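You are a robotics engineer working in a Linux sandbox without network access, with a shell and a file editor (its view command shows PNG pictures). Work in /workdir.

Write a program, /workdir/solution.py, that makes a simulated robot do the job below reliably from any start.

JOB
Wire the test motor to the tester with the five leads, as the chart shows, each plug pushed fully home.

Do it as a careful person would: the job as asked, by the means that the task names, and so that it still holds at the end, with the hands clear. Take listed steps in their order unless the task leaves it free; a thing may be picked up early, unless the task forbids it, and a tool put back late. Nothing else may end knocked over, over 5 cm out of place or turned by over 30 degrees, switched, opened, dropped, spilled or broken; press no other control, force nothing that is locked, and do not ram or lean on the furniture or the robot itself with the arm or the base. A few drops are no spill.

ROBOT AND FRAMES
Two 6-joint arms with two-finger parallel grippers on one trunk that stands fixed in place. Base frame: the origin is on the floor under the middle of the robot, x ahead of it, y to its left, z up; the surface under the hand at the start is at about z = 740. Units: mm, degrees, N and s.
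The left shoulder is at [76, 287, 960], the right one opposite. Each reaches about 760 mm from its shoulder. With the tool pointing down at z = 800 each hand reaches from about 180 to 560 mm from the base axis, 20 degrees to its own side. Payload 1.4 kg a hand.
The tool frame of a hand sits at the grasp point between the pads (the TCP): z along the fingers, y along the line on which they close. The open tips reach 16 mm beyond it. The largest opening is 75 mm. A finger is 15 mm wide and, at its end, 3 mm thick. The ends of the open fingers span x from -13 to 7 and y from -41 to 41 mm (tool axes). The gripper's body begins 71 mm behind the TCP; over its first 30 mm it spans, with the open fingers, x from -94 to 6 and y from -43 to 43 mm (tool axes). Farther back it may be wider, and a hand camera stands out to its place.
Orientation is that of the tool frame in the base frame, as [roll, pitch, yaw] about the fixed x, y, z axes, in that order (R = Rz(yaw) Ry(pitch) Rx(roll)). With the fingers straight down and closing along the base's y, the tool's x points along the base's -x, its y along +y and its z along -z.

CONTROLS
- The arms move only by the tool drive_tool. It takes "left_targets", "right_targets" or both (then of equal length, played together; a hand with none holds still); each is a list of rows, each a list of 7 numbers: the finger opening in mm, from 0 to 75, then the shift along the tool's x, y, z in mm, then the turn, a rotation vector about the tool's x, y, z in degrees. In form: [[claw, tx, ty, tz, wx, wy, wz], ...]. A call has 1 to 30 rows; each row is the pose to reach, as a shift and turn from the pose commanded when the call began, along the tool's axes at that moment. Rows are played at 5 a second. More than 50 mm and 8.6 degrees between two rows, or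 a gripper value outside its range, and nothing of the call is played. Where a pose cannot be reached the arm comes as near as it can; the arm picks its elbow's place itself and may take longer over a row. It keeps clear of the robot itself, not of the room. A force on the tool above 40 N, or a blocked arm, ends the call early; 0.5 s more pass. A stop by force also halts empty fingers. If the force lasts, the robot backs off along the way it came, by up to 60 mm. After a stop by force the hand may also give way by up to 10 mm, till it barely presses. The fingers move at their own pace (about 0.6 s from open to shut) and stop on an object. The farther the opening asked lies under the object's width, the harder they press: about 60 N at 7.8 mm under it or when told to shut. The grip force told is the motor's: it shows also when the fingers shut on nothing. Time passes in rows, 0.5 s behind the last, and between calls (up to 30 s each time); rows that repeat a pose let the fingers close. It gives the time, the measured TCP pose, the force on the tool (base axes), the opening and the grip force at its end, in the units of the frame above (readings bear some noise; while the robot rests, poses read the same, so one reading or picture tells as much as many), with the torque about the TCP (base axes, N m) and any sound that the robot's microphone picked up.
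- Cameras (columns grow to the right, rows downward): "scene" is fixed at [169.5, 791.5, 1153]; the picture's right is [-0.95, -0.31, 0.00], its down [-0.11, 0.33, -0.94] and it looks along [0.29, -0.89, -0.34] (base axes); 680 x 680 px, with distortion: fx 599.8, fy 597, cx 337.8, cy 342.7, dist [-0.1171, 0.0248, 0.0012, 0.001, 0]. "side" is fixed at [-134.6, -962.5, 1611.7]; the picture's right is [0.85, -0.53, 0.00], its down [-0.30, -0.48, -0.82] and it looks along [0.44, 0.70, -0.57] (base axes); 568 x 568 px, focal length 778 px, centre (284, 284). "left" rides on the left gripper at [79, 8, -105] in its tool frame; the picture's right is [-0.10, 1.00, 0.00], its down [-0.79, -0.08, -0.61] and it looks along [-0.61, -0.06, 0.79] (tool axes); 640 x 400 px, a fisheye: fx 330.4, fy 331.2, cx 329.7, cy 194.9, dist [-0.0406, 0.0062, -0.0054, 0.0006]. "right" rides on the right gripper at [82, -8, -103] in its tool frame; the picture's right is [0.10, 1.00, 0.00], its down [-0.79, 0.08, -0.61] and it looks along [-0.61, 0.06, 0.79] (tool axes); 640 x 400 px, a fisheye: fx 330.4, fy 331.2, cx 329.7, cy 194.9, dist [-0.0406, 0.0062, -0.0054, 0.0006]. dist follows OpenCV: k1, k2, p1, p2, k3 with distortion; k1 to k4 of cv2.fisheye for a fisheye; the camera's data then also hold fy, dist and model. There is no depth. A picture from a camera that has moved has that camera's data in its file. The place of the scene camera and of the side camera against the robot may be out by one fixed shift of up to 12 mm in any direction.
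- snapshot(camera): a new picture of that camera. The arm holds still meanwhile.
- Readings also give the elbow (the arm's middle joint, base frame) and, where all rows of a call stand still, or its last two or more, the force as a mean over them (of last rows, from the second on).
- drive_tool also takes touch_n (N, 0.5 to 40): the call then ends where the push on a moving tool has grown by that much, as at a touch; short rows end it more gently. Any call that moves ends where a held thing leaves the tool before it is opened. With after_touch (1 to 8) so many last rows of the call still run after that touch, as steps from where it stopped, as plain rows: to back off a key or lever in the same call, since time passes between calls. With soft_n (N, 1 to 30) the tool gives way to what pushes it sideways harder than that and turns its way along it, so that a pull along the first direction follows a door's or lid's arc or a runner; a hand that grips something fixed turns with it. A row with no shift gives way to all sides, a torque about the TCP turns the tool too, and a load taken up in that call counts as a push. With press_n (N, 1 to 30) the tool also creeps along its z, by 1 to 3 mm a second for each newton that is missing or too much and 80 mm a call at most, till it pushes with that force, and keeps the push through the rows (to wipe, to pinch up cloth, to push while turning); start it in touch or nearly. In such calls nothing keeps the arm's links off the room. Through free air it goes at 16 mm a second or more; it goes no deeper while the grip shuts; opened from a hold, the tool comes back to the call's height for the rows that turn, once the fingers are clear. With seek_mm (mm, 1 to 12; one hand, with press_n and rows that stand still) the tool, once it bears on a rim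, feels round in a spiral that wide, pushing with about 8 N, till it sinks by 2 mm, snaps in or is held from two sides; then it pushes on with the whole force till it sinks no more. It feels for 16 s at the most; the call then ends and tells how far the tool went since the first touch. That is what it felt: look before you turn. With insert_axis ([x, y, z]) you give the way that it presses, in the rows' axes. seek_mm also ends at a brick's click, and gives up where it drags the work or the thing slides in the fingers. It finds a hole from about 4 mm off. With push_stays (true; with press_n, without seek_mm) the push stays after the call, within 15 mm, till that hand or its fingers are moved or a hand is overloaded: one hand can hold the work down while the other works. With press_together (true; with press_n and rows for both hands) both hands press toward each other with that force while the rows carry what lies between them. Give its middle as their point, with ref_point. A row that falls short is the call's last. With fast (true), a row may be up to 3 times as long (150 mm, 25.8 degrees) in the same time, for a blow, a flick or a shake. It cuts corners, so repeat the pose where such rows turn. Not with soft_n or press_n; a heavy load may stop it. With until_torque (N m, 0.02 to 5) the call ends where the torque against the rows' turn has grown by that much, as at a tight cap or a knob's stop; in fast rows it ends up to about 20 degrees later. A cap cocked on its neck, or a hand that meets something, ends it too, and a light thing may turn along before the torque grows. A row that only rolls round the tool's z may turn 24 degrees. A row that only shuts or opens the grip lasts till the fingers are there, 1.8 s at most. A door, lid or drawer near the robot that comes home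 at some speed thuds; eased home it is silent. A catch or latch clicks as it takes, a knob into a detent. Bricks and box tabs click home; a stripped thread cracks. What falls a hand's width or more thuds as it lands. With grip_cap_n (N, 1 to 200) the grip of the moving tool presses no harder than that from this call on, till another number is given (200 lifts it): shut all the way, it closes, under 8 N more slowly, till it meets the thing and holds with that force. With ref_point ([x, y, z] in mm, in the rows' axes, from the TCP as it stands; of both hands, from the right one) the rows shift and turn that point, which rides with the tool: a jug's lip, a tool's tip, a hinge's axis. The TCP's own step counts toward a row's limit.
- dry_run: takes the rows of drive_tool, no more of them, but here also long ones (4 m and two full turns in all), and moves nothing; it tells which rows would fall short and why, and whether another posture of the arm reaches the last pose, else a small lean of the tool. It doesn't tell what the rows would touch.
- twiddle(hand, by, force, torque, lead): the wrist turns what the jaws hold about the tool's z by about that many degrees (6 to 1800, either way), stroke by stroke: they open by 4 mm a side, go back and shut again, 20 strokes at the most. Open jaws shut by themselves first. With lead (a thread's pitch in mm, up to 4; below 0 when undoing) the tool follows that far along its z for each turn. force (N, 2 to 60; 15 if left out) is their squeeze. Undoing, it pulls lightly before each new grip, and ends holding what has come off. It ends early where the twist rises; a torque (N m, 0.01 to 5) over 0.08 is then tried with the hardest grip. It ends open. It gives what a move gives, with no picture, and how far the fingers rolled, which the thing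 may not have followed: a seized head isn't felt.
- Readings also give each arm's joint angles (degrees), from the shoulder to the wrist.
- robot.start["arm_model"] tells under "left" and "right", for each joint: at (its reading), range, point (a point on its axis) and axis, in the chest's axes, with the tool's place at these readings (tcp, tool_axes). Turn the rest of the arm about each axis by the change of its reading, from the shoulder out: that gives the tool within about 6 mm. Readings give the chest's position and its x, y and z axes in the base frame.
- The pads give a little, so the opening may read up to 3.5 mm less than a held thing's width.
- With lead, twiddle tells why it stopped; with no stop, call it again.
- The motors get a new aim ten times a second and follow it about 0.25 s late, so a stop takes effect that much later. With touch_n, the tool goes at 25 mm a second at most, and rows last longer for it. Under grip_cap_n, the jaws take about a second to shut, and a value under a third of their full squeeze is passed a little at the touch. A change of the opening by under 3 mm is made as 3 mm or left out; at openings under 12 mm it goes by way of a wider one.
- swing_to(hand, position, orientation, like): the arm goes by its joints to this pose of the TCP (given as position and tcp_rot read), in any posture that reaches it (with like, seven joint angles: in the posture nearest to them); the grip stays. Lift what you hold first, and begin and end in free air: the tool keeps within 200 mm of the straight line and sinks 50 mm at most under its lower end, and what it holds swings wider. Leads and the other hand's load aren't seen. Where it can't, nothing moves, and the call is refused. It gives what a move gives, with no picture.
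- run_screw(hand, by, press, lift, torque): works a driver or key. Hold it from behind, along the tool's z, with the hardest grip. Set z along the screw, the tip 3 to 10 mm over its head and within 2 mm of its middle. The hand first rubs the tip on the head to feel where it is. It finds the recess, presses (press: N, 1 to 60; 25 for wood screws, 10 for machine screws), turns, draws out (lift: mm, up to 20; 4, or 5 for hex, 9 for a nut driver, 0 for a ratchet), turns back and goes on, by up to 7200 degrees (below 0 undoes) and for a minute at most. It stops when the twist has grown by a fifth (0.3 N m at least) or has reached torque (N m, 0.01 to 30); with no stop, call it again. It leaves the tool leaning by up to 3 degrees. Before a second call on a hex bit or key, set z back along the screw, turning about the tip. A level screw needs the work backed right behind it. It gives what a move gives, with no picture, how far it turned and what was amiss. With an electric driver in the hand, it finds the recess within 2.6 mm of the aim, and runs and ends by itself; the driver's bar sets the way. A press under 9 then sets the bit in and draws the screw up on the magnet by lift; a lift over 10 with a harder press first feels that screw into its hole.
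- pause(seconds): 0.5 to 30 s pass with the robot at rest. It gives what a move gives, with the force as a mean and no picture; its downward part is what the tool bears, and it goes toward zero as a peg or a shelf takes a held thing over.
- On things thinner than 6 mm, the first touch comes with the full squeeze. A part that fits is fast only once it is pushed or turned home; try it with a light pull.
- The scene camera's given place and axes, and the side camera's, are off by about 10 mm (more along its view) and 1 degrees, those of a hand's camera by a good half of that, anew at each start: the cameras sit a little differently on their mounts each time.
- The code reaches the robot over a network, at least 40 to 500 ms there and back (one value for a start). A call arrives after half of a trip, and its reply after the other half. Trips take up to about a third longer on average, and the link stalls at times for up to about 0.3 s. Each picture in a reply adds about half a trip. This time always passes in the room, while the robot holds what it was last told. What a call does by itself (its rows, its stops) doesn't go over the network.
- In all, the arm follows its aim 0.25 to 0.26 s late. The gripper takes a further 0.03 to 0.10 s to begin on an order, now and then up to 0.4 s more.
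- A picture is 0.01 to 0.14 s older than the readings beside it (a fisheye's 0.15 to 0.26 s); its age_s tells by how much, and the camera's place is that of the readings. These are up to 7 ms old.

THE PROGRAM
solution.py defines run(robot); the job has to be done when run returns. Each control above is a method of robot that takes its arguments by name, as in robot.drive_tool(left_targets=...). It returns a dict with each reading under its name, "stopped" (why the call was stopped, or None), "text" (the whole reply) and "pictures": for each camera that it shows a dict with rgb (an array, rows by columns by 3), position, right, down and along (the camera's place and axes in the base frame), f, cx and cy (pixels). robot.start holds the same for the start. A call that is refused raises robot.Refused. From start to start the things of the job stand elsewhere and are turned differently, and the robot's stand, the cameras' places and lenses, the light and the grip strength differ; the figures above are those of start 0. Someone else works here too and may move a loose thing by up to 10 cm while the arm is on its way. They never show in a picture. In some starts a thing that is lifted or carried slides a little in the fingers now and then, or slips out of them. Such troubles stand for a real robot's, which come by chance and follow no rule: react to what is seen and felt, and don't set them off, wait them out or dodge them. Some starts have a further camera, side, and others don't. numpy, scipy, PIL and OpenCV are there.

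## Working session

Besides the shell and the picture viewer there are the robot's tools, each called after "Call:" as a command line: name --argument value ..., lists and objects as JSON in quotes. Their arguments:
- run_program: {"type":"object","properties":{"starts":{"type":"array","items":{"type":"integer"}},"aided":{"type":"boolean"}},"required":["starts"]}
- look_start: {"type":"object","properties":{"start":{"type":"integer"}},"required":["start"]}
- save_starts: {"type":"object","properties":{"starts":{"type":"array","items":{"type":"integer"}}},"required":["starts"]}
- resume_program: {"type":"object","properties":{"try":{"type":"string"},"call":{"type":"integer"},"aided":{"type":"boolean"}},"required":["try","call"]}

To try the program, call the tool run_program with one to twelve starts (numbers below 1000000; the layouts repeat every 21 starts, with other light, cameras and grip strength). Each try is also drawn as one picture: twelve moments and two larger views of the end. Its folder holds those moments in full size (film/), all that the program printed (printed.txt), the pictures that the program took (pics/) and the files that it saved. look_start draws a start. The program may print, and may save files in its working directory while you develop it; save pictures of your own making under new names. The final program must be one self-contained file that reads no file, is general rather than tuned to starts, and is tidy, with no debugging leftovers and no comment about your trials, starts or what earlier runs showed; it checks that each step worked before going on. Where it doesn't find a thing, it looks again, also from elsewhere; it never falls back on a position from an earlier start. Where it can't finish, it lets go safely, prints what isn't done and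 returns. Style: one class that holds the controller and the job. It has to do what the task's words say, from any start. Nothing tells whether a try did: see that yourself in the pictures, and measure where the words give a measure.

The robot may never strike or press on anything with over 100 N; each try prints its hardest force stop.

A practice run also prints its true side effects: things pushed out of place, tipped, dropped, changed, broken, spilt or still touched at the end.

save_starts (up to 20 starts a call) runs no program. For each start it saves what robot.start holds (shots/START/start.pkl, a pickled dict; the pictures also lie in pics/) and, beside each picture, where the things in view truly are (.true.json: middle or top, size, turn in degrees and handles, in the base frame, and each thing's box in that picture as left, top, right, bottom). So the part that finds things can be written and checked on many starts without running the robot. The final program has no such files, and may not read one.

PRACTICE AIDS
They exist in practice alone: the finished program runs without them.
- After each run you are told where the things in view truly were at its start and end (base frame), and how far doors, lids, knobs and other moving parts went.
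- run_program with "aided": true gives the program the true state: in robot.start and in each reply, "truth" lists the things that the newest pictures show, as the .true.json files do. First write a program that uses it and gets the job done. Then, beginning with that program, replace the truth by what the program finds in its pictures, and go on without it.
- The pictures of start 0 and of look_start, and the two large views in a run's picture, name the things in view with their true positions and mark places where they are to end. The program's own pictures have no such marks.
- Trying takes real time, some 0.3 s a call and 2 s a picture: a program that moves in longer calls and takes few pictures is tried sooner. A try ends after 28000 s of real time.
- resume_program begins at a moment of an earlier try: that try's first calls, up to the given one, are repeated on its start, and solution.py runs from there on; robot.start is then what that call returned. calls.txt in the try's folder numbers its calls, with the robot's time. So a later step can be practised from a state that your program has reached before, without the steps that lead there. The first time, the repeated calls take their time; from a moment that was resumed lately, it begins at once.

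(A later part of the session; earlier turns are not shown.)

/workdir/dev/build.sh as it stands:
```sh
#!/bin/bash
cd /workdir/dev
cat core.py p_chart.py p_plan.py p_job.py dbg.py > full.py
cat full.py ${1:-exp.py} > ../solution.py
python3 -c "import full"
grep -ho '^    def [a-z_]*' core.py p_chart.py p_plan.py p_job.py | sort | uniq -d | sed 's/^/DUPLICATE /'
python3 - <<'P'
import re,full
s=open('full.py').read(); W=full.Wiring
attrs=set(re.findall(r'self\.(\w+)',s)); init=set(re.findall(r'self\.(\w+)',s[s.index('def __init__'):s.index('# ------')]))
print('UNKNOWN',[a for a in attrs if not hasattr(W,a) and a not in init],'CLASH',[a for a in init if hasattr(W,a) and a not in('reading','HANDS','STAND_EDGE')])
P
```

```bash
cd /workdir/dev; grep -E "MARK|PLAN|gap|spot|TUG|pinch|SNAG|seat|press" /workdir/runs/039_start111/notes.txt | cut -c1-170 | head -64
```

```text
#472 MARK left
#502 TUG green [458.2 194.2 746.1] (left ([436. 120.4 754.3]) (-112.29186604647236) ([417.8 35.3 766.3]))
#509 pinch 3.3 8.5 0.6 335
#511 pinch 3.3 7.9
#513 MARK left
#518 PLAN green (tester 2) right {0.0 41.0 0.0 0.0 -8.7 0.0 23.0 1.4 12.1} None False
#522 spot 0.66 0.72 58 (442 118 745 y75 p2.2) T(448 117 747 t90) 0
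#528 gap 11.7 [12.7 0. 4.7] [0. 0.]
#541 press (6 3.5) tip [ 6.7 -1.7 -0.1] 
#542 press (12 8) tip [15.1 -3.5 0.4] 
#543 press ((21.068798650587404) 24) tip [18.3 -1.2 -1.1] SNAP
#546 seat (tester 2) green 30 7 0.73 -0.1 (513 81 785 y-1 p0.0) T(519 85 785 t90)
#552 press ((19.49968543595568) 24) tip [ 24.1 -10.7 3.2] SNAP
#556 seat (tester 2) green 30 7 0.73 -0.2 (513 81 785 y-1 p0.0) T(519 85 785 t90)
#562 press ((20.000749349585742) 26) tip [16.2 -3.5 0.4] SNAP
#565 seat (tester 2) green 30 7 0.73 -0.1 (513 81 785 y-1 p0.0) T(519 85 785 t90)
#571 press (8 -8) tip [ 9.5 4.5 -1.4] SNAP
#573 press (8 -16) tip [-78.7 10. -43.2] SNAP
#583 MARK right
#588 PLAN blue (tester 1) left {-12.0 41.0 0.0 0.0 -8.7 0.0 26.1 3.1 20.6} None False
#592 spot 0.70 0.81 44 (288 268 748 y82 p0.5) T(296 273 747 t90) 0
#598 gap 11.7 [8.4 0. 4.6] [ 0. -0.1]
#606 press (6 3.5) tip [ 7.2 -0.4 0.4] 
#607 press (12 8) tip [15.5 0.3 0.5] 
#608 press ((21.517477529005337) 24) tip [19.4 -0.3 0. ] SNAP
#611 seat (tester 1) blue 20 7 0.75 0.2 (513 126 785 y-1 p0.0) T(519 130 785 t90)
#611 MARK left
#616 PLAN yellow (tester 4) left {-12.0 41.0 0.0 0.0 -8.7 0.0 26.1 3.1 22.4} None False
#620 spot 0.74 0.76 63 (378 280 748 y98 p1.7) T(386 285 747 t90) 0
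#627 gap 11.7 [8.5 0. 4.6] [ 0. -0.5]
#641 press (6 3.5) tip [4.5 0.6 1.2] 
#642 press (12 8) tip [6.2 1.7 1.5] 
#646 press (6 3.5) tip [ 6.4 0.1 -0.2] 
#647 press (12 8) tip [14.1 1.1 0.3] 
#648 press ((20.121889755526915) 24) tip [18.2 0.2 -0.7] SNAP
#651 seat (tester 4) yellow 20 6 0.77 -0.2 (512 -9 785 y-1 p0.0) T(519 -5 785 t90)
#651 MARK left
#656 PLAN red (motor 3) right {0.0 41.0 0.0 0.0 -8.7 0.0 23.0 1.3 21.0} None False
#660 spot 0.76 0.74 44 (316 -391 746 y-89 p1.6) T(329 -385 747 t90) 0
#665 gap 11.7 [8.1 0. 5. ] [ 0. -0.]
#677 press (6 3.5) tip [ 4.5 -1.1 0.5] 
#678 press (12 8) tip [12.4 -1.3 1.4] 
#679 press ((18.400194193913826) 24) tip [15.7 -0.3 0.9] SNAP
#682 seat (motor 3) red 20 5 0.74 0.1 (509 -236 785 y-1 p0.0) T(519 -232 785 t90)
#682 MARK right
#687 PLAN green (tester 2) left {0.0 15.0 0.0 0.0 8.0 0.0 23.0 7.6 12.5} (([352.8 112.6 746.5]) (4.302359364155552)) False
#691 spot 0.60 0.73 60 (438 93 744 y15 p-0.2) T(442 97 747 t90) 0
#696 gap 11.7 [-7. 0. 2.] [ 0. 25.6]
#698 SNAGGED [yellow]
#706 MARK left
```

```bash
cd /workdir/dev; ./build.sh
```

```text
UNKNOWN [] CLASH []
```

Call:
run_program --starts '[153,155,149,150,152,158,161,163,165,174,147,148]' --aided true

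```text
start 153: the program ran to its end; ended at 1202 s after 646 calls; force stops 1, the hardest at 44 N; side effects: none; picture: runs/040_start153/film.png
truly, at the start (base frame, mm): brown lead middle [500.0, -168.0, 742.0]; brown plug middle [523.0, 104.0, 746.0], turned -10.0 degrees; brown plug middle [487.0, -441.0, 746.0], turned -156.0 degrees; blue lead middle [293.0, 4.0, 742.0]; blue plug middle [297.0, 278.0, 746.0], turned -15.0 degrees; blue plug middle [288.0, -270.0, 746.0], turned -165.0 degrees; green lead middle [485.0, 11.0, 743.0]; green plug middle [537.0, 280.0, 746.0], turned -13.0 degrees; green plug middle [435.0, -258.0, 746.0], turned 173.0 degrees; red lead middle [329.0, -100.0, 742.0]; red plug middle [329.0, 174.0, 746.0], turned -44.0 degrees; red plug middle [329.0, -374.0, 746.0], turned -144.0 degrees; yellow lead middle [435.0, 46.0, 742.0]; yellow plug middle [379.0, 314.0, 746.0], turned -155.0 degrees; yellow plug middle [489.0, -222.0, 746.0], turned 4.0 degrees; yellow t-shirt middle [525.0, -686.0, 775.0], its own corners (two of the hem, then the upper outer ends) [[530.0, -606.0, 742.0], [548.0, -681.0, 741.0], [427.0, -703.0, 741.0], [598.0, -626.0, 743.0]], the middle of its top edge [473.0, -778.0, 742.0], 17% lying open
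truly, at the end (base frame, mm): brown lead middle [407.0, 0.0, 757.0]; brown plug middle [519.0, 175.0, 785.0], turned -90.0 degrees; brown plug middle [519.0, -142.0, 785.0], turned 86.0 degrees; blue lead middle [383.0, 12.0, 760.0]; blue plug middle [519.0, 130.0, 785.0], turned 89.0 degrees; blue plug middle [519.0, -97.0, 785.0], turned -87.0 degrees; green lead middle [406.0, -94.0, 758.0]; green plug middle [519.0, 85.0, 785.0], turned 89.0 degrees; green plug middle [519.0, -277.0, 785.0], turned 90.0 degrees; red lead middle [389.0, -91.0, 759.0]; red plug middle [519.0, 40.0, 785.0], turned -91.0 degrees; red plug middle [519.0, -232.0, 785.0], turned 92.0 degrees; yellow lead middle [392.0, -55.0, 758.0]; yellow plug middle [519.0, -5.0, 785.0], turned 88.0 degrees; yellow plug middle [519.0, -187.0, 785.0], turned 88.0 degrees; yellow t-shirt middle [525.0, -686.0, 775.0], its own corners (two of the hem, then the upper outer ends) [[530.0, -606.0, 742.0], [548.0, -681.0, 741.0], [427.0, -703.0, 741.0], [598.0, -626.0, 743.0]], the middle of its top edge [473.0, -778.0, 742.0], 17% lying open
10 filled {'t2': 2, 't4': 1} rounds 2

start 155: the program ran to its end; ended at 956 s after 555 calls; force stops 0; side effects: none; picture: runs/040_start155/film.png
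truly, at the start (base frame, mm): brown lead middle [374.0, 110.0, 744.0]; brown plug middle [330.0, 381.0, 746.0], turned -171.0 degrees; brown plug middle [415.0, -162.0, 746.0], turned 9.0 degrees; blue lead middle [359.0, -108.0, 743.0]; blue plug middle [349.0, 165.0, 747.0], turned 178.0 degrees; blue plug middle [377.0, -382.0, 747.0], turned 2.0 degrees; green lead middle [495.0, 73.0, 742.0]; green plug middle [484.0, 347.0, 746.0], turned -6.0 degrees; green plug middle [506.0, -201.0, 746.0], turned -160.0 degrees; red lead middle [373.0, 109.0, 744.0]; red plug middle [399.0, 374.0, 746.0], turned -3.0 degrees; red plug middle [346.0, -156.0, 746.0], turned 10.0 degrees; yellow lead middle [374.0, -14.0, 742.0]; yellow plug middle [365.0, 260.0, 746.0], turned 4.0 degrees; yellow plug middle [378.0, -288.0, 746.0], turned -177.0 degrees
truly, at the end (base frame, mm): brown lead middle [417.0, 57.0, 764.0]; brown plug middle [519.0, 225.0, 785.0], turned -104.0 degrees; brown plug middle [519.0, -92.0, 785.0], turned 69.0 degrees; blue lead middle [412.0, 39.0, 763.0]; blue plug middle [519.0, 180.0, 785.0], turned -90.0 degrees; blue plug middle [519.0, -47.0, 785.0], turned -90.0 degrees; green lead middle [410.0, -48.0, 756.0]; green plug middle [519.0, 135.0, 785.0], turned 93.0 degrees; green plug middle [519.0, -227.0, 785.0], turned -55.0 degrees; red lead middle [407.0, -11.0, 762.0]; red plug middle [519.0, 90.0, 785.0], turned 90.0 degrees; red plug middle [519.0, -182.0, 785.0], turned 88.0 degrees; yellow lead middle [389.0, -33.0, 759.0]; yellow plug middle [519.0, 45.0, 785.0], turned -93.0 degrees; yellow plug middle [519.0, -137.0, 785.0], turned 178.0 degrees; yellow t-shirt middle [525.0, -636.0, 775.0], its own corners (two of the hem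, then the upper outer ends) [[530.0, -556.0, 742.0], [548.0, -631.0, 741.0], [427.0, -653.0, 741.0], [598.0, -576.0, 743.0]], the middle of its top edge [473.0, -728.0, 742.0], 17% lying open
10 filled {'m1': 1} rounds 2

start 149: the program ran to its end; ended at 1379 s after 727 calls; force stops 0; side effects: none; picture: runs/040_start149/film.png
truly, at the start (base frame, mm): brown lead middle [378.0, -31.0, 742.0]; brown plug middle [352.0, 242.0, 746.0], turned -19.0 degrees; brown plug middle [403.0, -304.0, 746.0], turned -32.0 degrees; blue lead middle [192.0, -171.0, 742.0]; blue plug middle [179.0, 103.0, 746.0], turned -9.0 degrees; blue plug middle [205.0, -445.0, 746.0], turned -148.0 degrees; green lead middle [364.0, -182.0, 742.0]; green plug middle [353.0, 92.0, 746.0], turned -6.0 degrees; green plug middle [375.0, -456.0, 746.0], turned -160.0 degrees; red lead middle [250.0, -74.0, 743.0]; red plug middle [258.0, 199.0, 746.0], turned -178.0 degrees; red plug middle [201.0, -338.0, 750.0], turned -37.0 degrees; yellow lead middle [264.0, -164.0, 743.0]; yellow plug middle [288.0, 107.0, 746.0], turned -7.0 degrees; yellow plug middle [246.0, -435.0, 746.0], turned -19.0 degrees
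truly, at the end (base frame, mm): brown lead middle [298.0, -83.0, 757.0]; brown plug middle [419.0, 75.0, 785.0], turned 90.0 degrees; brown plug middle [419.0, -242.0, 785.0], turned 90.0 degrees; blue lead middle [286.0, -94.0, 759.0]; blue plug middle [419.0, 30.0, 785.0], turned -90.0 degrees; blue plug middle [419.0, -197.0, 785.0], turned -90.0 degrees; green lead middle [310.0, -193.0, 758.0]; green plug middle [419.0, -15.0, 785.0], turned -103.0 degrees; green plug middle [419.0, -377.0, 785.0], turned 91.0 degrees; red lead middle [289.0, -192.0, 761.0]; red plug middle [419.0, -60.0, 785.0], turned 97.0 degrees; red plug middle [419.0, -332.0, 785.0], turned -95.0 degrees; yellow lead middle [280.0, -190.0, 761.0]; yellow plug middle [419.0, -105.0, 785.0], turned -103.0 degrees; yellow plug middle [419.0, -287.0, 785.0], turned 128.0 degrees; yellow t-shirt middle [425.0, -786.0, 775.0], its own corners (two of the hem, then the upper outer ends) [[430.0, -706.0, 742.0], [448.0, -782.0, 741.0], [327.0, -803.0, 741.0], [498.0, -726.0, 743.0]], the middle of its top edge [372.0, -878.0, 742.0], 17% lying open
10 filled {'m1': 1, 'm4': 1} rounds 2

start 150: the program ran to its end; ended at 1019 s after 573 calls; force stops 0; side effects: none; picture: runs/040_start150/film.png
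truly, at the start (base frame, mm): brown lead middle [410.0, -254.0, 742.0]; brown plug middle [387.0, 19.0, 746.0], turned -161.0 degrees; brown plug middle [431.0, -526.0, 746.0], turned -4.0 degrees; blue lead middle [242.0, -79.0, 742.0]; blue plug middle [281.0, 192.0, 746.0], turned -22.0 degrees; blue plug middle [203.0, -350.0, 746.0], turned -172.0 degrees; green lead middle [370.0, -113.0, 742.0]; green plug middle [345.0, 160.0, 746.0], turned -3.0 degrees; green plug middle [380.0, -387.0, 746.0], turned -170.0 degrees; red lead middle [202.0, -169.0, 742.0]; red plug middle [220.0, 104.0, 746.0], turned -48.0 degrees; red plug middle [184.0, -443.0, 746.0], turned -148.0 degrees; yellow lead middle [319.0, -230.0, 742.0]; yellow plug middle [279.0, 41.0, 746.0], turned -155.0 degrees; yellow plug middle [358.0, -501.0, 746.0], turned -3.0 degrees
truly, at the end (base frame, mm): brown lead middle [311.0, -111.0, 758.0]; brown plug middle [419.0, 75.0, 785.0], turned -96.0 degrees; brown plug middle [418.0, -242.0, 785.0], turned 92.0 degrees; blue lead middle [284.0, -79.0, 759.0]; blue plug middle [419.0, 30.0, 785.0], turned 86.0 degrees; blue plug middle [418.0, -197.0, 785.0], turned 83.0 degrees; green lead middle [313.0, -186.0, 755.0]; green plug middle [419.0, -15.0, 785.0], turned 87.0 degrees; green plug middle [419.0, -377.0, 785.0], turned 90.0 degrees; red lead middle [289.0, -194.0, 764.0]; red plug middle [419.0, -60.0, 785.0], turned -90.0 degrees; red plug middle [419.0, -332.0, 785.0], turned -90.0 degrees; yellow lead middle [280.0, -212.0, 758.0]; yellow plug middle [419.0, -105.0, 785.0], turned -126.0 degrees; yellow plug middle [419.0, -287.0, 785.0], turned 92.0 degrees; yellow t-shirt middle [425.0, -786.0, 775.0], its own corners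 (two of the hem, then the upper outer ends) [[430.0, -706.0, 742.0], [448.0, -781.0, 741.0], [327.0, -803.0, 741.0], [498.0, -726.0, 743.0]], the middle of its top edge [373.0, -878.0, 742.0], 17% lying open
10 filled {'t2': 1} rounds 2

start 152: the program ran to its end; ended at 3496 s after 1966 calls; force stops 1, the hardest at 40 N; side effects: none; picture: runs/040_start152/film.png
truly, at the start (base frame, mm): brown lead middle [314.0, -15.0, 743.0]; brown plug middle [307.0, 252.0, 746.0], turned 1.0 degrees; brown plug middle [303.0, -282.0, 746.0], turned 173.0 degrees; blue lead middle [182.0, -90.0, 742.0]; blue plug middle [185.0, 184.0, 746.0], turned -15.0 degrees; blue plug middle [179.0, -364.0, 746.0], turned -164.0 degrees; green lead middle [370.0, -152.0, 744.0]; green plug middle [395.0, 118.0, 746.0], turned -4.0 degrees; green plug middle [342.0, -421.0, 746.0], turned 180.0 degrees; red lead middle [249.0, -149.0, 742.0]; red plug middle [246.0, 125.0, 746.0], turned -172.0 degrees; red plug middle [253.0, -423.0, 746.0], turned -154.0 degrees; yellow lead middle [294.0, -52.0, 745.0]; yellow plug middle [253.0, 210.0, 746.0], turned 179.0 degrees; yellow plug middle [370.0, -310.0, 747.0], turned 9.0 degrees
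truly, at the end (base frame, mm): brown lead middle [296.0, -41.0, 762.0]; brown plug middle [419.0, 125.0, 785.0], turned -90.0 degrees; brown plug middle [419.0, -192.0, 785.0], turned -36.0 degrees; blue lead middle [294.0, -1.0, 754.0]; blue plug middle [419.0, 80.0, 785.0], turned 91.0 degrees; blue plug middle [419.0, -147.0, 785.0], turned 89.0 degrees; green lead middle [342.0, -142.0, 768.0]; green plug middle [419.0, -327.0, 785.0], turned -91.0 degrees; green plug middle [419.0, 35.0, 785.0], turned 91.0 degrees; red lead middle [336.0, -173.0, 775.0]; red plug middle [419.0, -10.0, 785.0], turned 84.0 degrees; red plug middle [419.0, -282.0, 785.0], turned -85.0 degrees; yellow lead middle [314.0, -160.0, 771.0]; yellow plug middle [419.0, -55.0, 785.0], turned 85.0 degrees; yellow plug middle [419.0, -237.0, 785.0], turned 91.0 degrees; yellow t-shirt middle [425.0, -736.0, 775.0], its own corners (two of the hem, then the upper outer ends) [[430.0, -656.0, 742.0], [448.0, -732.0, 741.0], [327.0, -753.0, 741.0], [498.0, -676.0, 743.0]], the middle of its top edge [372.0, -828.0, 742.0], 17% lying open
10 filled {'m1': 12, 'm2': 4, 'm4': 1, 'm3': 1} rounds 5

start 158: the program ran to its end; ended at 937 s after 549 calls; force stops 0; side effects: none; picture: runs/040_start158/film.png
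truly, at the start (base frame, mm): brown lead middle [390.0, -101.0, 742.0]; brown plug middle [399.0, 173.0, 746.0], turned -24.0 degrees; brown plug middle [380.0, -375.0, 746.0], turned -48.0 degrees; blue lead middle [200.0, -195.0, 742.0]; blue plug middle [208.0, 78.0, 746.0], turned -16.0 degrees; blue plug middle [193.0, -469.0, 746.0], turned -165.0 degrees; green lead middle [397.0, -238.0, 743.0]; green plug middle [359.0, 26.0, 746.0], turned -180.0 degrees; green plug middle [428.0, -507.0, 746.0], turned -173.0 degrees; red lead middle [252.0, -125.0, 742.0]; red plug middle [253.0, 149.0, 746.0], turned -44.0 degrees; red plug middle [251.0, -399.0, 746.0], turned -144.0 degrees; yellow lead middle [342.0, -162.0, 742.0]; yellow plug middle [348.0, 111.0, 746.0], turned -177.0 degrees; yellow plug middle [337.0, -436.0, 746.0], turned -4.0 degrees
truly, at the end (base frame, mm): brown lead middle [329.0, -104.0, 759.0]; brown plug middle [419.0, 75.0, 785.0], turned 89.0 degrees; brown plug middle [419.0, -242.0, 785.0], turned 88.0 degrees; blue lead middle [285.0, -91.0, 759.0]; blue plug middle [419.0, 30.0, 785.0], turned 97.0 degrees; blue plug middle [419.0, -197.0, 785.0], turned 90.0 degrees; green lead middle [313.0, -197.0, 760.0]; green plug middle [419.0, -15.0, 785.0], turned -96.0 degrees; green plug middle [418.0, -377.0, 785.0], turned 92.0 degrees; red lead middle [288.0, -195.0, 761.0]; red plug middle [419.0, -60.0, 785.0], turned 89.0 degrees; red plug middle [418.0, -332.0, 785.0], turned 90.0 degrees; yellow lead middle [334.0, -196.0, 759.0]; yellow plug middle [419.0, -105.0, 785.0], turned -87.0 degrees; yellow plug middle [418.0, -287.0, 785.0], turned 91.0 degrees; yellow t-shirt middle [425.0, -786.0, 775.0], its own corners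 (two of the hem, then the upper outer ends) [[430.0, -706.0, 742.0], [448.0, -782.0, 741.0], [327.0, -803.0, 741.0], [498.0, -726.0, 743.0]], the middle of its top edge [372.0, -878.0, 742.0], 17% lying open
10 filled {'m0': 1} rounds 2

start 161: the program ran to its end; ended at 3433 s after 1872 calls; force stops 2, the hardest at 40 N; side effects: none; picture: runs/040_start161/film.png
truly, at the start (base frame, mm): brown lead middle [462.0, -63.0, 743.0]; brown plug middle [414.0, 206.0, 746.0], turned -1.0 degrees; brown plug middle [522.0, -330.0, 746.0], turned -177.0 degrees; blue lead middle [292.0, -169.0, 742.0]; blue plug middle [282.0, 105.0, 746.0], turned -12.0 degrees; blue plug middle [302.0, -442.0, 746.0], turned -162.0 degrees; green lead middle [495.0, -198.0, 742.0]; green plug middle [499.0, 76.0, 746.0], turned -7.0 degrees; green plug middle [491.0, -472.0, 746.0], turned -165.0 degrees; red lead middle [319.0, 21.0, 742.0]; red plug middle [286.0, 293.0, 746.0], turned -37.0 degrees; red plug middle [352.0, -251.0, 746.0], turned -137.0 degrees; yellow lead middle [371.0, -144.0, 742.0]; yellow plug middle [368.0, 130.0, 746.0], turned -162.0 degrees; yellow plug middle [373.0, -418.0, 746.0], turned -11.0 degrees
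truly, at the end (base frame, mm): brown lead middle [399.0, -45.0, 758.0]; brown plug middle [519.0, 125.0, 785.0], turned -102.0 degrees; brown plug middle [519.0, -192.0, 785.0], turned -90.0 degrees; blue lead middle [395.0, -53.0, 762.0]; blue plug middle [519.0, 80.0, 785.0], turned 91.0 degrees; blue plug middle [519.0, -147.0, 785.0], turned 84.0 degrees; green lead middle [416.0, -146.0, 756.0]; green plug middle [519.0, 35.0, 785.0], turned 89.0 degrees; green plug middle [519.0, -327.0, 785.0], turned -91.0 degrees; red lead middle [388.0, -149.0, 761.0]; red plug middle [519.0, -10.0, 785.0], turned -73.0 degrees; red plug middle [519.0, -282.0, 785.0], turned 87.0 degrees; yellow lead middle [381.0, -131.0, 760.0]; yellow plug middle [519.0, -55.0, 785.0], turned -104.0 degrees; yellow plug middle [519.0, -237.0, 785.0], turned 87.0 degrees; yellow t-shirt middle [525.0, -736.0, 775.0], its own corners (two of the hem, then the upper outer ends) [[530.0, -656.0, 742.0], [548.0, -732.0, 741.0], [427.0, -753.0, 741.0], [598.0, -676.0, 743.0]], the middle of its top edge [472.0, -828.0, 742.0], 17% lying open
10 filled {'m1': 6, 't2': 1, 't1': 1, 't3': 6} rounds 5

start 163: the program ran to its end; ended at 836 s after 490 calls; force stops 0; side effects: none; picture: runs/040_start163/film.png
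truly, at the start (base frame, mm): brown lead middle [507.0, -58.0, 742.0]; brown plug middle [511.0, 216.0, 746.0], turned -19.0 degrees; brown plug middle [519.0, -332.0, 746.0], turned -19.0 degrees; blue lead middle [330.0, -205.0, 742.0]; blue plug middle [316.0, 69.0, 746.0], turned -11.0 degrees; blue plug middle [344.0, -479.0, 746.0], turned -161.0 degrees; green lead middle [473.0, -162.0, 742.0]; green plug middle [446.0, 111.0, 746.0], turned -3.0 degrees; green plug middle [500.0, -434.0, 746.0], turned -157.0 degrees; red lead middle [279.0, -30.0, 742.0]; red plug middle [277.0, 244.0, 746.0], turned -44.0 degrees; red plug middle [281.0, -304.0, 746.0], turned -144.0 degrees; yellow lead middle [395.0, -160.0, 742.0]; yellow plug middle [398.0, 114.0, 746.0], turned -164.0 degrees; yellow plug middle [390.0, -434.0, 746.0], turned -13.0 degrees
truly, at the end (base frame, mm): brown lead middle [401.0, -33.0, 757.0]; brown plug middle [519.0, 125.0, 785.0], turned 92.0 degrees; brown plug middle [519.0, -192.0, 785.0], turned 90.0 degrees; blue lead middle [385.0, -45.0, 760.0]; blue plug middle [519.0, 80.0, 785.0], turned -92.0 degrees; blue plug middle [519.0, -147.0, 785.0], turned 136.0 degrees; green lead middle [409.0, -144.0, 757.0]; green plug middle [519.0, 35.0, 785.0], turned -106.0 degrees; green plug middle [519.0, -327.0, 785.0], turned -90.0 degrees; red lead middle [394.0, -125.0, 758.0]; red plug middle [519.0, -10.0, 785.0], turned 85.0 degrees; red plug middle [519.0, -282.0, 785.0], turned 84.0 degrees; yellow lead middle [384.0, -163.0, 758.0]; yellow plug middle [519.0, -55.0, 785.0], turned -129.0 degrees; yellow plug middle [519.0, -237.0, 785.0], turned 96.0 degrees; yellow t-shirt middle [525.0, -736.0, 775.0], its own corners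 (two of the hem, then the upper outer ends) [[530.0, -656.0, 742.0], [548.0, -731.0, 741.0], [427.0, -753.0, 741.0], [598.0, -676.0, 743.0]], the middle of its top edge [473.0, -828.0, 742.0], 17% lying open
10 filled {} rounds 2

start 165: the program ran to its end; ended at 936 s after 516 calls; force stops 0; side effects: none; picture: runs/040_start165/film.png
truly, at the start (base frame, mm): brown lead middle [423.0, -36.0, 742.0]; brown plug middle [418.0, 238.0, 746.0], turned -169.0 degrees; brown plug middle [426.0, -310.0, 747.0], turned 8.0 degrees; blue lead middle [305.0, -20.0, 742.0]; blue plug middle [312.0, 253.0, 746.0], turned -16.0 degrees; blue plug middle [298.0, -294.0, 746.0], turned -165.0 degrees; green lead middle [497.0, -19.0, 742.0]; green plug middle [477.0, 254.0, 746.0], turned -4.0 degrees; green plug middle [519.0, -292.0, 746.0], turned -158.0 degrees; red lead middle [374.0, 24.0, 742.0]; red plug middle [386.0, 297.0, 746.0], turned -24.0 degrees; red plug middle [363.0, -250.0, 746.0], turned -150.0 degrees; yellow lead middle [415.0, -168.0, 742.0]; yellow plug middle [400.0, 105.0, 746.0], turned -172.0 degrees; yellow plug middle [437.0, -441.0, 746.0], turned -8.0 degrees
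truly, at the end (base frame, mm): brown lead middle [398.0, 11.0, 758.0]; brown plug middle [519.0, 175.0, 785.0], turned 78.0 degrees; brown plug middle [519.0, -142.0, 785.0], turned 88.0 degrees; blue lead middle [383.0, 13.0, 760.0]; blue plug middle [519.0, 130.0, 785.0], turned 85.0 degrees; blue plug middle [519.0, -97.0, 785.0], turned -90.0 degrees; green lead middle [410.0, -92.0, 757.0]; green plug middle [519.0, 85.0, 785.0], turned 84.0 degrees; green plug middle [519.0, -277.0, 785.0], turned 68.0 degrees; red lead middle [388.0, -98.0, 759.0]; red plug middle [519.0, 40.0, 785.0], turned 89.0 degrees; red plug middle [519.0, -232.0, 785.0], turned 89.0 degrees; yellow lead middle [379.0, -105.0, 758.0]; yellow plug middle [519.0, -5.0, 785.0], turned -94.0 degrees; yellow plug middle [519.0, -187.0, 785.0], turned -87.0 degrees; yellow t-shirt middle [525.0, -686.0, 775.0], its own corners (two of the hem, then the upper outer ends) [[530.0, -606.0, 742.0], [548.0, -682.0, 741.0], [427.0, -703.0, 741.0], [598.0, -626.0, 743.0]], the middle of its top edge [472.0, -778.0, 742.0], 17% lying open
10 filled {'t2': 1} rounds 2

start 174: the program ran to its end; ended at 1145 s after 667 calls; force stops 0; side effects: none; picture: runs/040_start174/film.png
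truly, at the start (base frame, mm): brown lead middle [500.0, -168.0, 742.0]; brown plug middle [523.0, 104.0, 746.0], turned -10.0 degrees; brown plug middle [487.0, -441.0, 746.0], turned -156.0 degrees; blue lead middle [293.0, 4.0, 742.0]; blue plug middle [297.0, 278.0, 746.0], turned -15.0 degrees; blue plug middle [288.0, -270.0, 746.0], turned -165.0 degrees; green lead middle [485.0, 11.0, 743.0]; green plug middle [537.0, 280.0, 746.0], turned -13.0 degrees; green plug middle [435.0, -258.0, 746.0], turned 173.0 degrees; red lead middle [329.0, -100.0, 742.0]; red plug middle [329.0, 174.0, 746.0], turned -44.0 degrees; red plug middle [329.0, -374.0, 746.0], turned -144.0 degrees; yellow lead middle [435.0, 46.0, 742.0]; yellow plug middle [379.0, 314.0, 746.0], turned -155.0 degrees; yellow plug middle [489.0, -222.0, 746.0], turned 4.0 degrees; yellow t-shirt middle [525.0, -686.0, 775.0], its own corners (two of the hem, then the upper outer ends) [[530.0, -606.0, 742.0], [548.0, -681.0, 741.0], [427.0, -703.0, 741.0], [598.0, -626.0, 743.0]], the middle of its top edge [473.0, -778.0, 742.0], 17% lying open
truly, at the end (base frame, mm): brown lead middle [412.0, -14.0, 761.0]; brown plug middle [519.0, 175.0, 785.0], turned 91.0 degrees; brown plug middle [519.0, -142.0, 785.0], turned -94.0 degrees; blue lead middle [384.0, 13.0, 761.0]; blue plug middle [519.0, 130.0, 785.0], turned 59.0 degrees; blue plug middle [519.0, -97.0, 785.0], turned -85.0 degrees; green lead middle [412.0, -82.0, 760.0]; green plug middle [519.0, 85.0, 785.0], turned 91.0 degrees; green plug middle [519.0, -277.0, 785.0], turned -76.0 degrees; red lead middle [388.0, -98.0, 761.0]; red plug middle [519.0, 40.0, 785.0], turned 72.0 degrees; red plug middle [519.0, -232.0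, 785.0], turned 90.0 degrees; yellow lead middle [383.0, -71.0, 757.0]; yellow plug middle [519.0, -5.0, 785.0], turned 99.0 degrees; yellow plug middle [519.0, -187.0, 785.0], turned 89.0 degrees; yellow t-shirt middle [525.0, -686.0, 775.0], its own corners (two of the hem, then the upper outer ends) [[530.0, -606.0, 742.0], [548.0, -681.0, 741.0], [427.0, -703.0, 741.0], [598.0, -626.0, 743.0]], the middle of its top edge [473.0, -778.0, 742.0], 17% lying open
10 filled {'t0': 4, 'm2': 1} rounds 2

start 147: the program ran to its end; ended at 881 s after 447 calls; force stops 0; side effects: none; picture: runs/040_start147/film.png
truly, at the start (base frame, mm): brown lead middle [423.0, -13.0, 742.0]; brown plug middle [426.0, 261.0, 746.0], turned -20.0 degrees; brown plug middle [421.0, -287.0, 746.0], turned -18.0 degrees; blue lead middle [363.0, -181.0, 743.0]; blue plug middle [283.0, 81.0, 747.0], turned -167.0 degrees; blue plug middle [429.0, -448.0, 746.0], turned 7.0 degrees; green lead middle [480.0, -40.0, 742.0]; green plug middle [472.0, 234.0, 746.0], turned -4.0 degrees; green plug middle [488.0, -314.0, 746.0], turned -166.0 degrees; red lead middle [315.0, 57.0, 742.0]; red plug middle [316.0, 330.0, 746.0], turned -149.0 degrees; red plug middle [322.0, -215.0, 746.0], turned 2.0 degrees; yellow lead middle [402.0, 74.0, 743.0]; yellow plug middle [409.0, 346.0, 746.0], turned -158.0 degrees; yellow plug middle [456.0, -189.0, 747.0], turned 122.0 degrees
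truly, at the end (base frame, mm): brown lead middle [409.0, -5.0, 756.0]; brown plug middle [519.0, 175.0, 785.0], turned 89.0 degrees; brown plug middle [519.0, -142.0, 785.0], turned -63.0 degrees; blue lead middle [389.0, -7.0, 760.0]; blue plug middle [519.0, 130.0, 785.0], turned 90.0 degrees; blue plug middle [519.0, -97.0, 785.0], turned 90.0 degrees; green lead middle [410.0, -92.0, 757.0]; green plug middle [519.0, 85.0, 785.0], turned 90.0 degrees; green plug middle [519.0, -277.0, 785.0], turned 88.0 degrees; red lead middle [390.0, -86.0, 760.0]; red plug middle [519.0, 40.0, 785.0], turned -91.0 degrees; red plug middle [519.0, -232.0, 785.0], turned 60.0 degrees; yellow lead middle [385.0, -63.0, 758.0]; yellow plug middle [519.0, -5.0, 785.0], turned 90.0 degrees; yellow plug middle [519.0, -187.0, 785.0], turned 80.0 degrees; yellow t-shirt middle [525.0, -686.0, 775.0], its own corners (two of the hem, then the upper outer ends) [[530.0, -606.0, 742.0], [548.0, -682.0, 741.0], [427.0, -703.0, 741.0], [598.0, -626.0, 743.0]], the middle of its top edge [472.0, -778.0, 742.0], 17% lying open
10 filled {} rounds 2

start 148: the program ran to its end; ended at 1034 s after 632 calls; force stops 0; side effects: none; picture: runs/040_start148/film.png
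truly, at the start (base frame, mm): brown lead middle [444.0, 3.0, 743.0]; brown plug middle [462.0, 276.0, 746.0], turned -45.0 degrees; brown plug middle [408.0, -269.0, 747.0], turned 76.0 degrees; blue lead middle [294.0, -87.0, 742.0]; blue plug middle [303.0, 186.0, 746.0], turned -16.0 degrees; blue plug middle [286.0, -361.0, 746.0], turned -165.0 degrees; green lead middle [507.0, -136.0, 742.0]; green plug middle [486.0, 137.0, 746.0], turned -4.0 degrees; green plug middle [529.0, -409.0, 746.0], turned -158.0 degrees; red lead middle [428.0, -93.0, 742.0]; red plug middle [426.0, 181.0, 746.0], turned -2.0 degrees; red plug middle [437.0, -364.0, 746.0], turned -169.0 degrees; yellow lead middle [382.0, -165.0, 742.0]; yellow plug middle [373.0, 109.0, 746.0], turned -168.0 degrees; yellow plug middle [390.0, -439.0, 746.0], turned -6.0 degrees
truly, at the end (base frame, mm): brown lead middle [399.0, -29.0, 758.0]; brown plug middle [519.0, 125.0, 785.0], turned 84.0 degrees; brown plug middle [519.0, -192.0, 785.0], turned -82.0 degrees; blue lead middle [384.0, -36.0, 760.0]; blue plug middle [519.0, 80.0, 785.0], turned 58.0 degrees; blue plug middle [519.0, -147.0, 785.0], turned -98.0 degrees; green lead middle [408.0, -153.0, 758.0]; green plug middle [519.0, 35.0, 785.0], turned 89.0 degrees; green plug middle [519.0, -327.0, 785.0], turned 90.0 degrees; red lead middle [394.0, -138.0, 756.0]; red plug middle [519.0, -10.0, 785.0], turned -92.0 degrees; red plug middle [519.0, -282.0, 785.0], turned 91.0 degrees; yellow lead middle [382.0, -142.0, 759.0]; yellow plug middle [519.0, -55.0, 785.0], turned 90.0 degrees; yellow plug middle [519.0, -237.0, 785.0], turned 91.0 degrees; yellow t-shirt middle [525.0, -736.0, 775.0], its own corners (two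 of the hem, then the upper outer ends) [[530.0, -656.0, 742.0], [548.0, -731.0, 741.0], [427.0, -753.0, 741.0], [598.0, -676.0, 743.0]], the middle of its top edge [473.0, -828.0, 742.0], 17% lying open
10 filled {'t4': 1, 'm3': 1} rounds 2
```

```bash
cd /workdir/dev
cp /workdir/solution.py /workdir/sol_040.py; cat tries.sh brief.sh; ./tries.sh 040_start152 'brown (motor' | cut -c1-175 | head -70
```

```text
#!/bin/bash
# tries.sh RUN 'colour (panel n' : the attempts on one socket
awk -v k="PLAN $2" '/ PLAN | TUG |MARK/{on=index($0,k)>0} /TUG/{print} on' /workdir/runs/$1/notes.txt | grep -v " sight \| press (.[0-9] \| press ((12\| scan " | sed -E 's/PLAN [a-z]+ \([a-z]+ [0-9]\)/PLAN/; s/\.0\b//g; s/(down [-0-9.]+) \[ *([-0-9.]+) +([-0-9.]+) +([-0-9.]+)[^]]*\].*/\1 (\2 \3 \4)/' | cut -c1-${W:-105}
#!/bin/bash
# brief.sh RUN [from to [pattern]]
f=$(ls -d /workdir/runs/$1* | tail -1)/notes.txt
awk -v a=${2:-0} -v b=${3:-99999} '{n=substr($1,2)+0} n>=a&&n<=b' $f | grep -E "${4:-PLAN|RAKE|STOP|seat|travel|REFUS|survey}" | grep -v "${X:-the arm was blocked}" | sed 's/ (right hand)//; s/ (left hand)//; s/the force on the tool passed its limit/force/; s/\.0\b//g' | cut -c1-${W:-130}
#114 PLAN right {24 41 0 0 -8.7 0 30 10.3 21.2} None False
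#118 spot 0.69 0.81 52 (294 -281 745 y-96 p0.1) T(303 -282 746 t90) 0
#123 down 1.5 (-1.6 -1.1 2.)
#124 gap 6.3 [8.1 0. 3. ] [ 0. -1.1]
#319 PLAN right {0 15 0 0 0 0 23 6.8 35.4} (([ 310.8 -431.5 746.5]) (-79.29314969811037)) False
#323 spot 0.63 0.72 71 (307 -295 743 y-75 p-0.5) T(316 -298 747 t90) 0
#328 down 1.5 (-3.7 -0.3 1.1)
#329 gap 11.6 [2.2 0. 6.1] [ 0. 26.2]
#331 SNAGGED [yellow]
#335 down 1.5 (-0.4 -0.7 2.)
#797 TUG brown [ 262.2 -298.6 746.3] (left ([252.4 -64.3 754.3]) (101.64486036436844) ([265.8 -6.5 766.3]
#812 PLAN right {180 15 0 0 0 0 23 4 35.4} (([ 250.8 -388.2 746.5]) (-99.11335127137656)) False
#816 spot 0.71 0.93 33 (275 -248 747 y-97 p-0.1) T(283 -256 747 t88) 0
#820 down 1.5 (-2.2 -0.3 2.3)
#821 gap 12.1 [1.9 0. 6.2] [180. -26.2]
#829 down 1.5 (3.6 10.2 1.9)
#835 PLAN right {12 41 0 0 -8.7 0 26.1 3.2 21.6} None False
#839 spot 0.56 0.57 -35 (248 -376 745 y-91 p-1.3) T(254 -363 758 t90) 0
#839 PLAN right {0 15 0 0 0 0 23 0 24.3} (([ 330.8 -431.4 746.5]) (59.34069917094293)) False
#840 STOP right None ["row 17 (row 17: the arm would meet the robots body; short by 3 mm and 7 degrees)"]
#841 spot 0.71 0.88 -82 (249 -359 747 y77 p0.2) T(254 -363 758 t90) 0
#841 PLAN right {12 41 0 0 -8.7 0 26.1 3.1 21.8} None False
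#844 spot 0.64 0.77 42 (244 -378 752 y-106 p1.3) T(254 -363 758 t90) 0
#844 PLAN right {0 41 0 0 -8.7 0 23 1.3 21.8} None False
#847 spot 0.51 0.58 57 (237 -380 751 y-102 p2) T(254 -363 758 t90) 0
#852 down 1.5 (-4.1 -0.1 2.1)
#853 gap 10.9 [8.8 0. 4.7] [ 0. -0.2]
#855 held 0.32 0.43 [17.4 1.2 5.1] [ 0.9 -0.8]
#858 held 0.29 0.44 [15.3 1.1 14.1] [ 1.2 -0.2]
#865 press (6 3.5) tip [22.6 3.6 14.3] 
#867 STOP right row 8 (right hand): the arm was blocked (hand on something outside)
#870 seat (motor 1) brown 20 6 0.18 4.7 (405 -188 785 y0 p0) T(380 -189 756 t59)
#879 PLAN right {0 41 0 0 0 0 23 3.3 8.8} (([ 330.8 -200.4 746.5]) (49.53212552564457)) False
#883 spot 0.31 0.30 -3 (364 -200 745 y33 p4.5) T(380 -189 756 t59) 6
#895 PLAN right {-25 41 0 0 0 0 30.4 6.9 20} (([ 330.8 -207.7 746.5]) (53.596765575609176)) False
#899 spot 0.36 0.47 3 (389 -175 747 y36 p-12.2) T(380 -189 756 t59) -12
#982 TUG brown [ 364.9 -175.7 746.5] (left ([ 270.8 -196.9 754.3]) (105.77764715460383) ([315.8 113.5 766
#1021 TUG yellow [ 284.9 -331.3 746.4] (right ([275.4 -70.3 754.3]) (-84.04116204764252) ([265.8 -6.5 766
#1057 TUG green [ 362.1 -358.8 746.2] None
#1282 TUG brown [ 349.8 -194.4 746. ] (right ([ 266.3 -208.5 754.3]) (-71.93053939415553) ([290.8 113.5 7
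#1299 PLAN left {0 15 0 0 0 0 23 2 24.6} (([ 350.8 -111.7 746.5]) (-40.58640028929105)) False
#1303 spot 0.65 0.80 99 (256 -92 745 y-105 p-0.2) T(268 -84 751 t100) 0
#1305 down 4.5 (-0.2 1.9 4.)
#1306 gap 11.7 [1.3 0. 6.1] [ 0. 26.4]
#1313 down 4.5 (0.9 -2.4 9.3)
#1328 PLAN right {0 41 0 0 -8.7 0 23 15.6 3} None False
#1332 spot 0.51 0.57 -2 (223 116 748 y69 p0.3) T(240 104 750 t75) 0
#1332 PLAN left {0 -25 0 0 0 0 23 2 12.2} (([250.8 147.2 746.5]) (68.59046983850823)) False
#1336 spot 0.65 0.73 91 (227 104 748 y90 p-0.3) T(240 104 750 t75) 0
#1336 PLAN right {0 41 0 0 -8.7 0 23 14.4 4} None False
#1340 spot 0.51 0.55 -5 (223 118 747 y67 p0.3) T(240 104 750 t75) 0
#1340 PLAN left {0 -25 0 0 0 0 23 2 13} (([250.8 147.3 746.5]) (67.40965735043535)) False
#1344 spot 0.65 0.80 89 (227 104 749 y90 p-0.3) T(240 104 750 t75) 0
#1348 PLAN right {0 41 0 0 -8.7 0 23 9.1 5.7} None False
#1352 spot 0.54 0.65 19 (224 117 748 y75 p-5.7) T(240 104 750 t75) -6
#1352 PLAN left {0 -25 0 0 0 0 23 2 8.4} (([250.8 145.1 746.5]) (75.16880492235542)) False
#1356 spot 0.68 0.78 86 (228 103 749 y90 p-6.8) T(240 104 750 t75) -6
#1356 PLAN right {0 41 0 0 -8.7 0 23 12.2 4.2} None False
#1360 spot 0.52 0.55 47 (225 115 747 y79 p-0.2) T(240 104 750 t75) 0
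#1360 PLAN right {24 41 0 0 -8.7 0 30 15.8 1.7} None False
#1363 spot 0.58 0.63 43 (224 120 748 y84 p-11.8) T(240 104 750 t75) -6
#1391 TUG brown [228.3 102.1 746.3] None
#1391 PLAN right {0 41 0 0 -8.7 0 23 14.2 5.8} None False
#1395 spot 0.55 0.68 10 (224 115 749 y73 p-3.5) T(240 104 750 t75) -6
#1395 PLAN left {0 -25 0 0 0 0 23 2 10.4} (([250.8 145.7 746.5]) (72.72344998691251)) False
#1399 spot 0.67 0.73 90 (227 103 748 y89 p-0.4) T(240 104 750 t75) 0
#1399 PLAN right {0 41 0 0 -8.7 0 23 17.2 3} None False
#1403 spot 0.54 0.78 34 (226 119 750 y91 p-11.5) T(240 104 750 t75) -6
#1405 down 4.5 (0.5 -1.4 6.6)
#1412 down -7.5 (0.1 1.7 -1.8)
```

```bash
cd /workdir/dev; W=150 ./brief.sh 040_start152 0 900 "PLAN|TUG|SNAG|gap|pinch|STOP|scan" | sed -E 's/ scan [0-9]+ .*brown/ scan brown/' | grep -v " scan " | head -70
```

```text
#36 PLAN blue (motor 0) right {90 -33 0 0 0 1 44 14.9 4.3} (([ 270.8 -359. 746.5]) (-87.61402967996023)) False
#45 gap 29.1 [15. 0. 9.8] [180. 4.7]
#68 PLAN green (tester 2) right {0 15 -12 0 0 0 23 6 9.5} (([350.8 177.6 746.5]) (86.85624311296883)) False
#77 gap 11.6 [2. 0. 4.4] [ 0. 25.7]
#92 PLAN blue (tester 1) left {-90 -33 0 0 0 1 44 15.9 3.6} (([350.8 224.9 746.5]) (92.40484845495637)) False
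#100 gap 29.1 [17.1 0. 9.4] [180. 88.5]
#114 PLAN brown (motor 1) right {24 41 0 0 -8.7 0 30 10.3 21.2} None False
#124 gap 6.3 [8.1 0. 3. ] [ 0. -1.1]
#130 PLAN yellow (motor 2) right {0 41 0 0 -8.7 0 23 3.3 21.4} None False
#142 gap 11.6 [8.9 0. 4.6] [ 0. -0.1]
#166 PLAN yellow (motor 2) right {0 41 0 0 -8.7 0 23 4 22.3} None False
#174 gap 11.6 [10.7 0. 4.9] [0. 0.]
#197 PLAN yellow (motor 2) right {0 15 0 0 -8 0 23 4.5 8.7} (([ 350.8 -411.7 746.5]) (-53.02799806298718)) False
#205 gap 11.6 [ 9.6 0. 10.5] [ 0. 26.5]
#219 PLAN yellow (tester 4) right {0 41 0 0 -8.7 0 23 1.3 21.4} None False
#227 gap 11.6 [8.5 0. 4.7] [0. 0.]
#252 PLAN blue (motor 0) left {0 41 0 0 -8.7 0 23 12.1 21.5} None False
#256 PLAN blue (motor 0) left {12 41 0 0 -8.7 0 26.1 12.3 21.8} None False
#271 gap 11.7 [6.9 0. 4.4] [ 0. -0.8]
#298 PLAN yellow (motor 2) right {0 15 24 5 0 0 23 17 9.6} (([ 290.8 -386.4 746.5]) (-79.13521571205314)) False
#307 gap 10.5 [5.8 0. 1. ] [ 0. 26.]
#312 STOP right row 7: force at 40 N 
#319 PLAN brown (motor 1) right {0 15 0 0 0 0 23 6.8 35.4} (([ 310.8 -431.5 746.5]) (-79.29314969811037)) False
#329 gap 11.6 [2.2 0. 6.1] [ 0. 26.2]
#331 SNAGGED [yellow]
#341 PLAN green (tester 2) right {0 41 0 0 -8.7 0 23 4.9 21.9} None False
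#357 gap 11.6 [6.6 0. 4. ] [ 0. -1.]
#405 PLAN yellow (motor 2) right {12 41 0 0 -8.7 0 26.1 3.1 21.4} None False
#414 gap 11.7 [8.9 0. 4.6] [ 0. -0.5]
#430 PLAN red (tester 3) right {0 41 0 0 -8.7 0 23 1.3 9} None False
#445 gap 11.4 [9.9 0. 4.5] [ 0. -0.2]
#465 PLAN green (motor 4) right {0 41 0 0 -8.7 0 23 1.3 21.3} None True
#475 gap 11.6 [11.6 0. 4.7] [0. 0.1]
#536 PLAN green (motor 4) right {0 15 0 0 0 0 23 0.5 31.8} (([ 330.8 -454.6 746.5]) (-50.55532324011841)) True
#549 gap 11.7 [2.3 0. 6.4] [ 0. 26.4]
#563 PLAN green (motor 4) right {0 41 0 0 -8.7 0 23 1.3 8} None True
#571 gap 11.6 [10.2 0. 4.3] [0. 0.1]
#588 PLAN blue (tester 1) right {0 41 0 0 -8.7 0 23 1.3 21.5} None False
#604 gap 11.6 [10.4 0. 4.5] [ 0. -0.2]
#628 PLAN brown (tester 0) right {0 41 0 0 -8.7 0 23 1.3 21.3} None False
#637 gap 11.4 [11.3 0. 4.6] [ 0. -0.3]
#666 PLAN red (motor 3) right {-24 41 0 0 -8.7 0 30 5.5 15.4} None True
#674 gap 11.6 [8.1 0. 4.8] [ 0. -0.]
#709 PLAN red (motor 3) right {0 15 0 0 0 0 23 0.5 10.5} (([ 350.8 -438.6 746.5]) (-77.0441766071008)) True
#721 gap 11.6 [1.8 0. 6.2] [ 0. 26.2]
#734 PLAN red (motor 3) right {0 41 0 0 -8.7 0 23 1.3 21.4} None True
#749 gap 11.6 [10.2 0. 4.9] [0. 0.]
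#797 TUG brown [ 262.2 -298.6 746.3] (left ([252.4 -64.3 754.3]) (101.64486036436844) ([265.8 -6.5 766.3]))
#804 pinch 3.4 6.4 4.2 287
#806 pinch 3.4 5.9
#812 PLAN brown (motor 1) right {180 15 0 0 0 0 23 4 35.4} (([ 250.8 -388.2 746.5]) (-99.11335127137656)) False
#821 gap 12.1 [1.9 0. 6.2] [180. -26.2]
#835 PLAN brown (motor 1) right {12 41 0 0 -8.7 0 26.1 3.2 21.6} None False
#839 PLAN brown (motor 1) right {0 15 0 0 0 0 23 0 24.3} (([ 330.8 -431.4 746.5]) (59.34069917094293)) False
#840 STOP right None ["row 17 (row 17: the arm would meet the robots body; short by 3 mm and 7 degrees)"]
#841 PLAN brown (motor 1) right {12 41 0 0 -8.7 0 26.1 3.1 21.8} None False
#844 PLAN brown (motor 1) right {0 41 0 0 -8.7 0 23 1.3 21.8} None False
#853 gap 10.9 [8.8 0. 4.7] [ 0. -0.2]
#879 PLAN brown (motor 1) right {0 41 0 0 0 0 23 3.3 8.8} (([ 330.8 -200.4 746.5]) (49.53212552564457)) False
#895 PLAN brown (motor 1) right {-25 41 0 0 0 0 30.4 6.9 20} (([ 330.8 -207.7 746.5]) (53.596765575609176)) False
```

```bash
cd /workdir/dev; W=140 ./brief.sh 040_start152 130 197 "." | grep -v " scan " | cut -c1-140; echo; W=140 ./brief.sh 040_start152 475 536 "press|held|STOP|seat|travel" | head -30
```

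```text
#130 PLAN yellow (motor 2) right {0 41 0 0 -8.7 0 23 3.3 21.4} None False
#134 spot 0.77 0.88 55 (351 -311 746 y-84 p-0.1) T(362 -313 747 t90) 0
#137 down 4.5 [-1.8 -0.5 4.4 -0.1 0.1 -0.2] [-0.2 0.6 3.3]
#141 down 1.5 [-1.2 -1.2 1.9 -0.2 0.3 -0.1] [-0.4 0.2 2.8]
#142 gap 11.6 [8.9 0. 4.6] [ 0. -0.1]
#144 held 0.68 0.72 [5.6 0.2 3.9] [ 0.8 -0.3]
#147 sight 9 False tip [-22.7 0.2 7.5] bias [-0.1 0.5 0.1 0. 0. 0.1] (371 -232 792 y0 p0.4) T(390 -237 790 t91)
#149 sight 9 True tip [-11.4 -1.3 -5.8] bias [-0. 0.5 0.9 0.1 0.2 0.4] (383 -234 780 y1 p-2.1) T(401 -239 777 t89)
#151 sight 8 True tip [-11.5 -1.4 -7.3] bias [-0.2 0.7 0.8 0. 0.3 0.3] (382 -234 778 y0 p-1.2) T(401 -239 776 t91)
#153 sight 9 True tip [-11.3 -1.5 -6.6] bias [-0.4 0.6 0.8 0.1 0.4 0.3] (383 -234 779 y1 p-1.9) T(401 -239 778 t94)
#155 sight 9 True tip [-10.3 -1.4 -5.7] bias [-0.4 0.5 0.8 0.2 0.6 0.6] (384 -235 780 y1 p-2.1) T(402 -239 781 t102)
#155 held 0.60 0.73 [15.7 0.2 4.4] [ 0.3 12.5]
#160 down 1.5 [-0.4 -0.6 4.1 -0.1 0.2 -0.2] [-0.3 0.1 4.6]
#162 MARK right
#166 PLAN yellow (motor 2) right {0 41 0 0 -8.7 0 23 4 22.3} None False
#170 spot 0.72 0.86 57 (356 -317 746 y-68 p-0.4) T(365 -322 747 t90) 0
#173 down 1.5 [-3.2 -1.8 1.5 -0.3 0.7 0.2] [-2.4 -0.9 3.1]
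#174 gap 11.6 [10.7 0. 4.9] [0. 0.]
#176 held 0.73 0.72 [9. 0.7 4.6] [ 0.8 -0. ]
#179 sight 9 False tip [-22.6 -3.1 6.8] bias [ 0.6 -0.7 0.6 0. 0.5 -0.1] (371 -236 792 y-0 p-0.2) T(379 -241 791 t90)
#181 sight 9 True tip [-3.8 0.3 0.2] bias [0.4 0.2 1.3 0. 0.4 0.3] (390 -233 785 y1 p0.1) T(398 -237 785 t90)
#182 press (6 3.5) tip [2.8 0.2 0.2] 
#183 press (12 8) tip [ 8. -0.6 -1.5] 
#184 press ((13.973792596816502) 24) tip [ 3.1 0.3 -3.6] 
#190 down -1.5 [ 5.9 -0.4 1.2 -0.1 -1.5 -0.3] [-0.6 -0.2 3.7]
#192 MARK right
#197 PLAN yellow (motor 2) right {0 15 0 0 -8 0 23 4.5 8.7} (([ 350.8 -411.7 746.5]) (-53.02799806298718)) False

#477 held 0.46 0.46 [12.6 0.9 4.3] [1.3 0.2]
#489 press (6 3.5) tip [-0.8 0.9 -2.8] 
#490 press (12 8) tip [ 0.5 0.8 -4.7] 
#504 press (6 3.5) tip [ 0.6 0.3 -4.8] 
#505 press (12 8) tip [ 3.5 0.3 -3.9] 
#512 held 0.52 0.59 [12.6 0.9 4.3] [1.3 0.2]
#514 held 0.52 0.60 [12.6 0.9 4.3] [1.3 0.2]
#516 held 0.51 0.59 [12.6 0.9 4.3] [1.3 0.2]
#520 held 0.54 0.61 [12.6 0.9 4.3] [1.3 0.2]
#521 press (6 3.5) tip [ 0.5 0.1 -0.2] 
#522 press (12 8) tip [ 2.3 -0.1 -1.4] 
#525 held 0.52 0.61 [16.8 0.8 5.4] [ 1.5 11.4]
```

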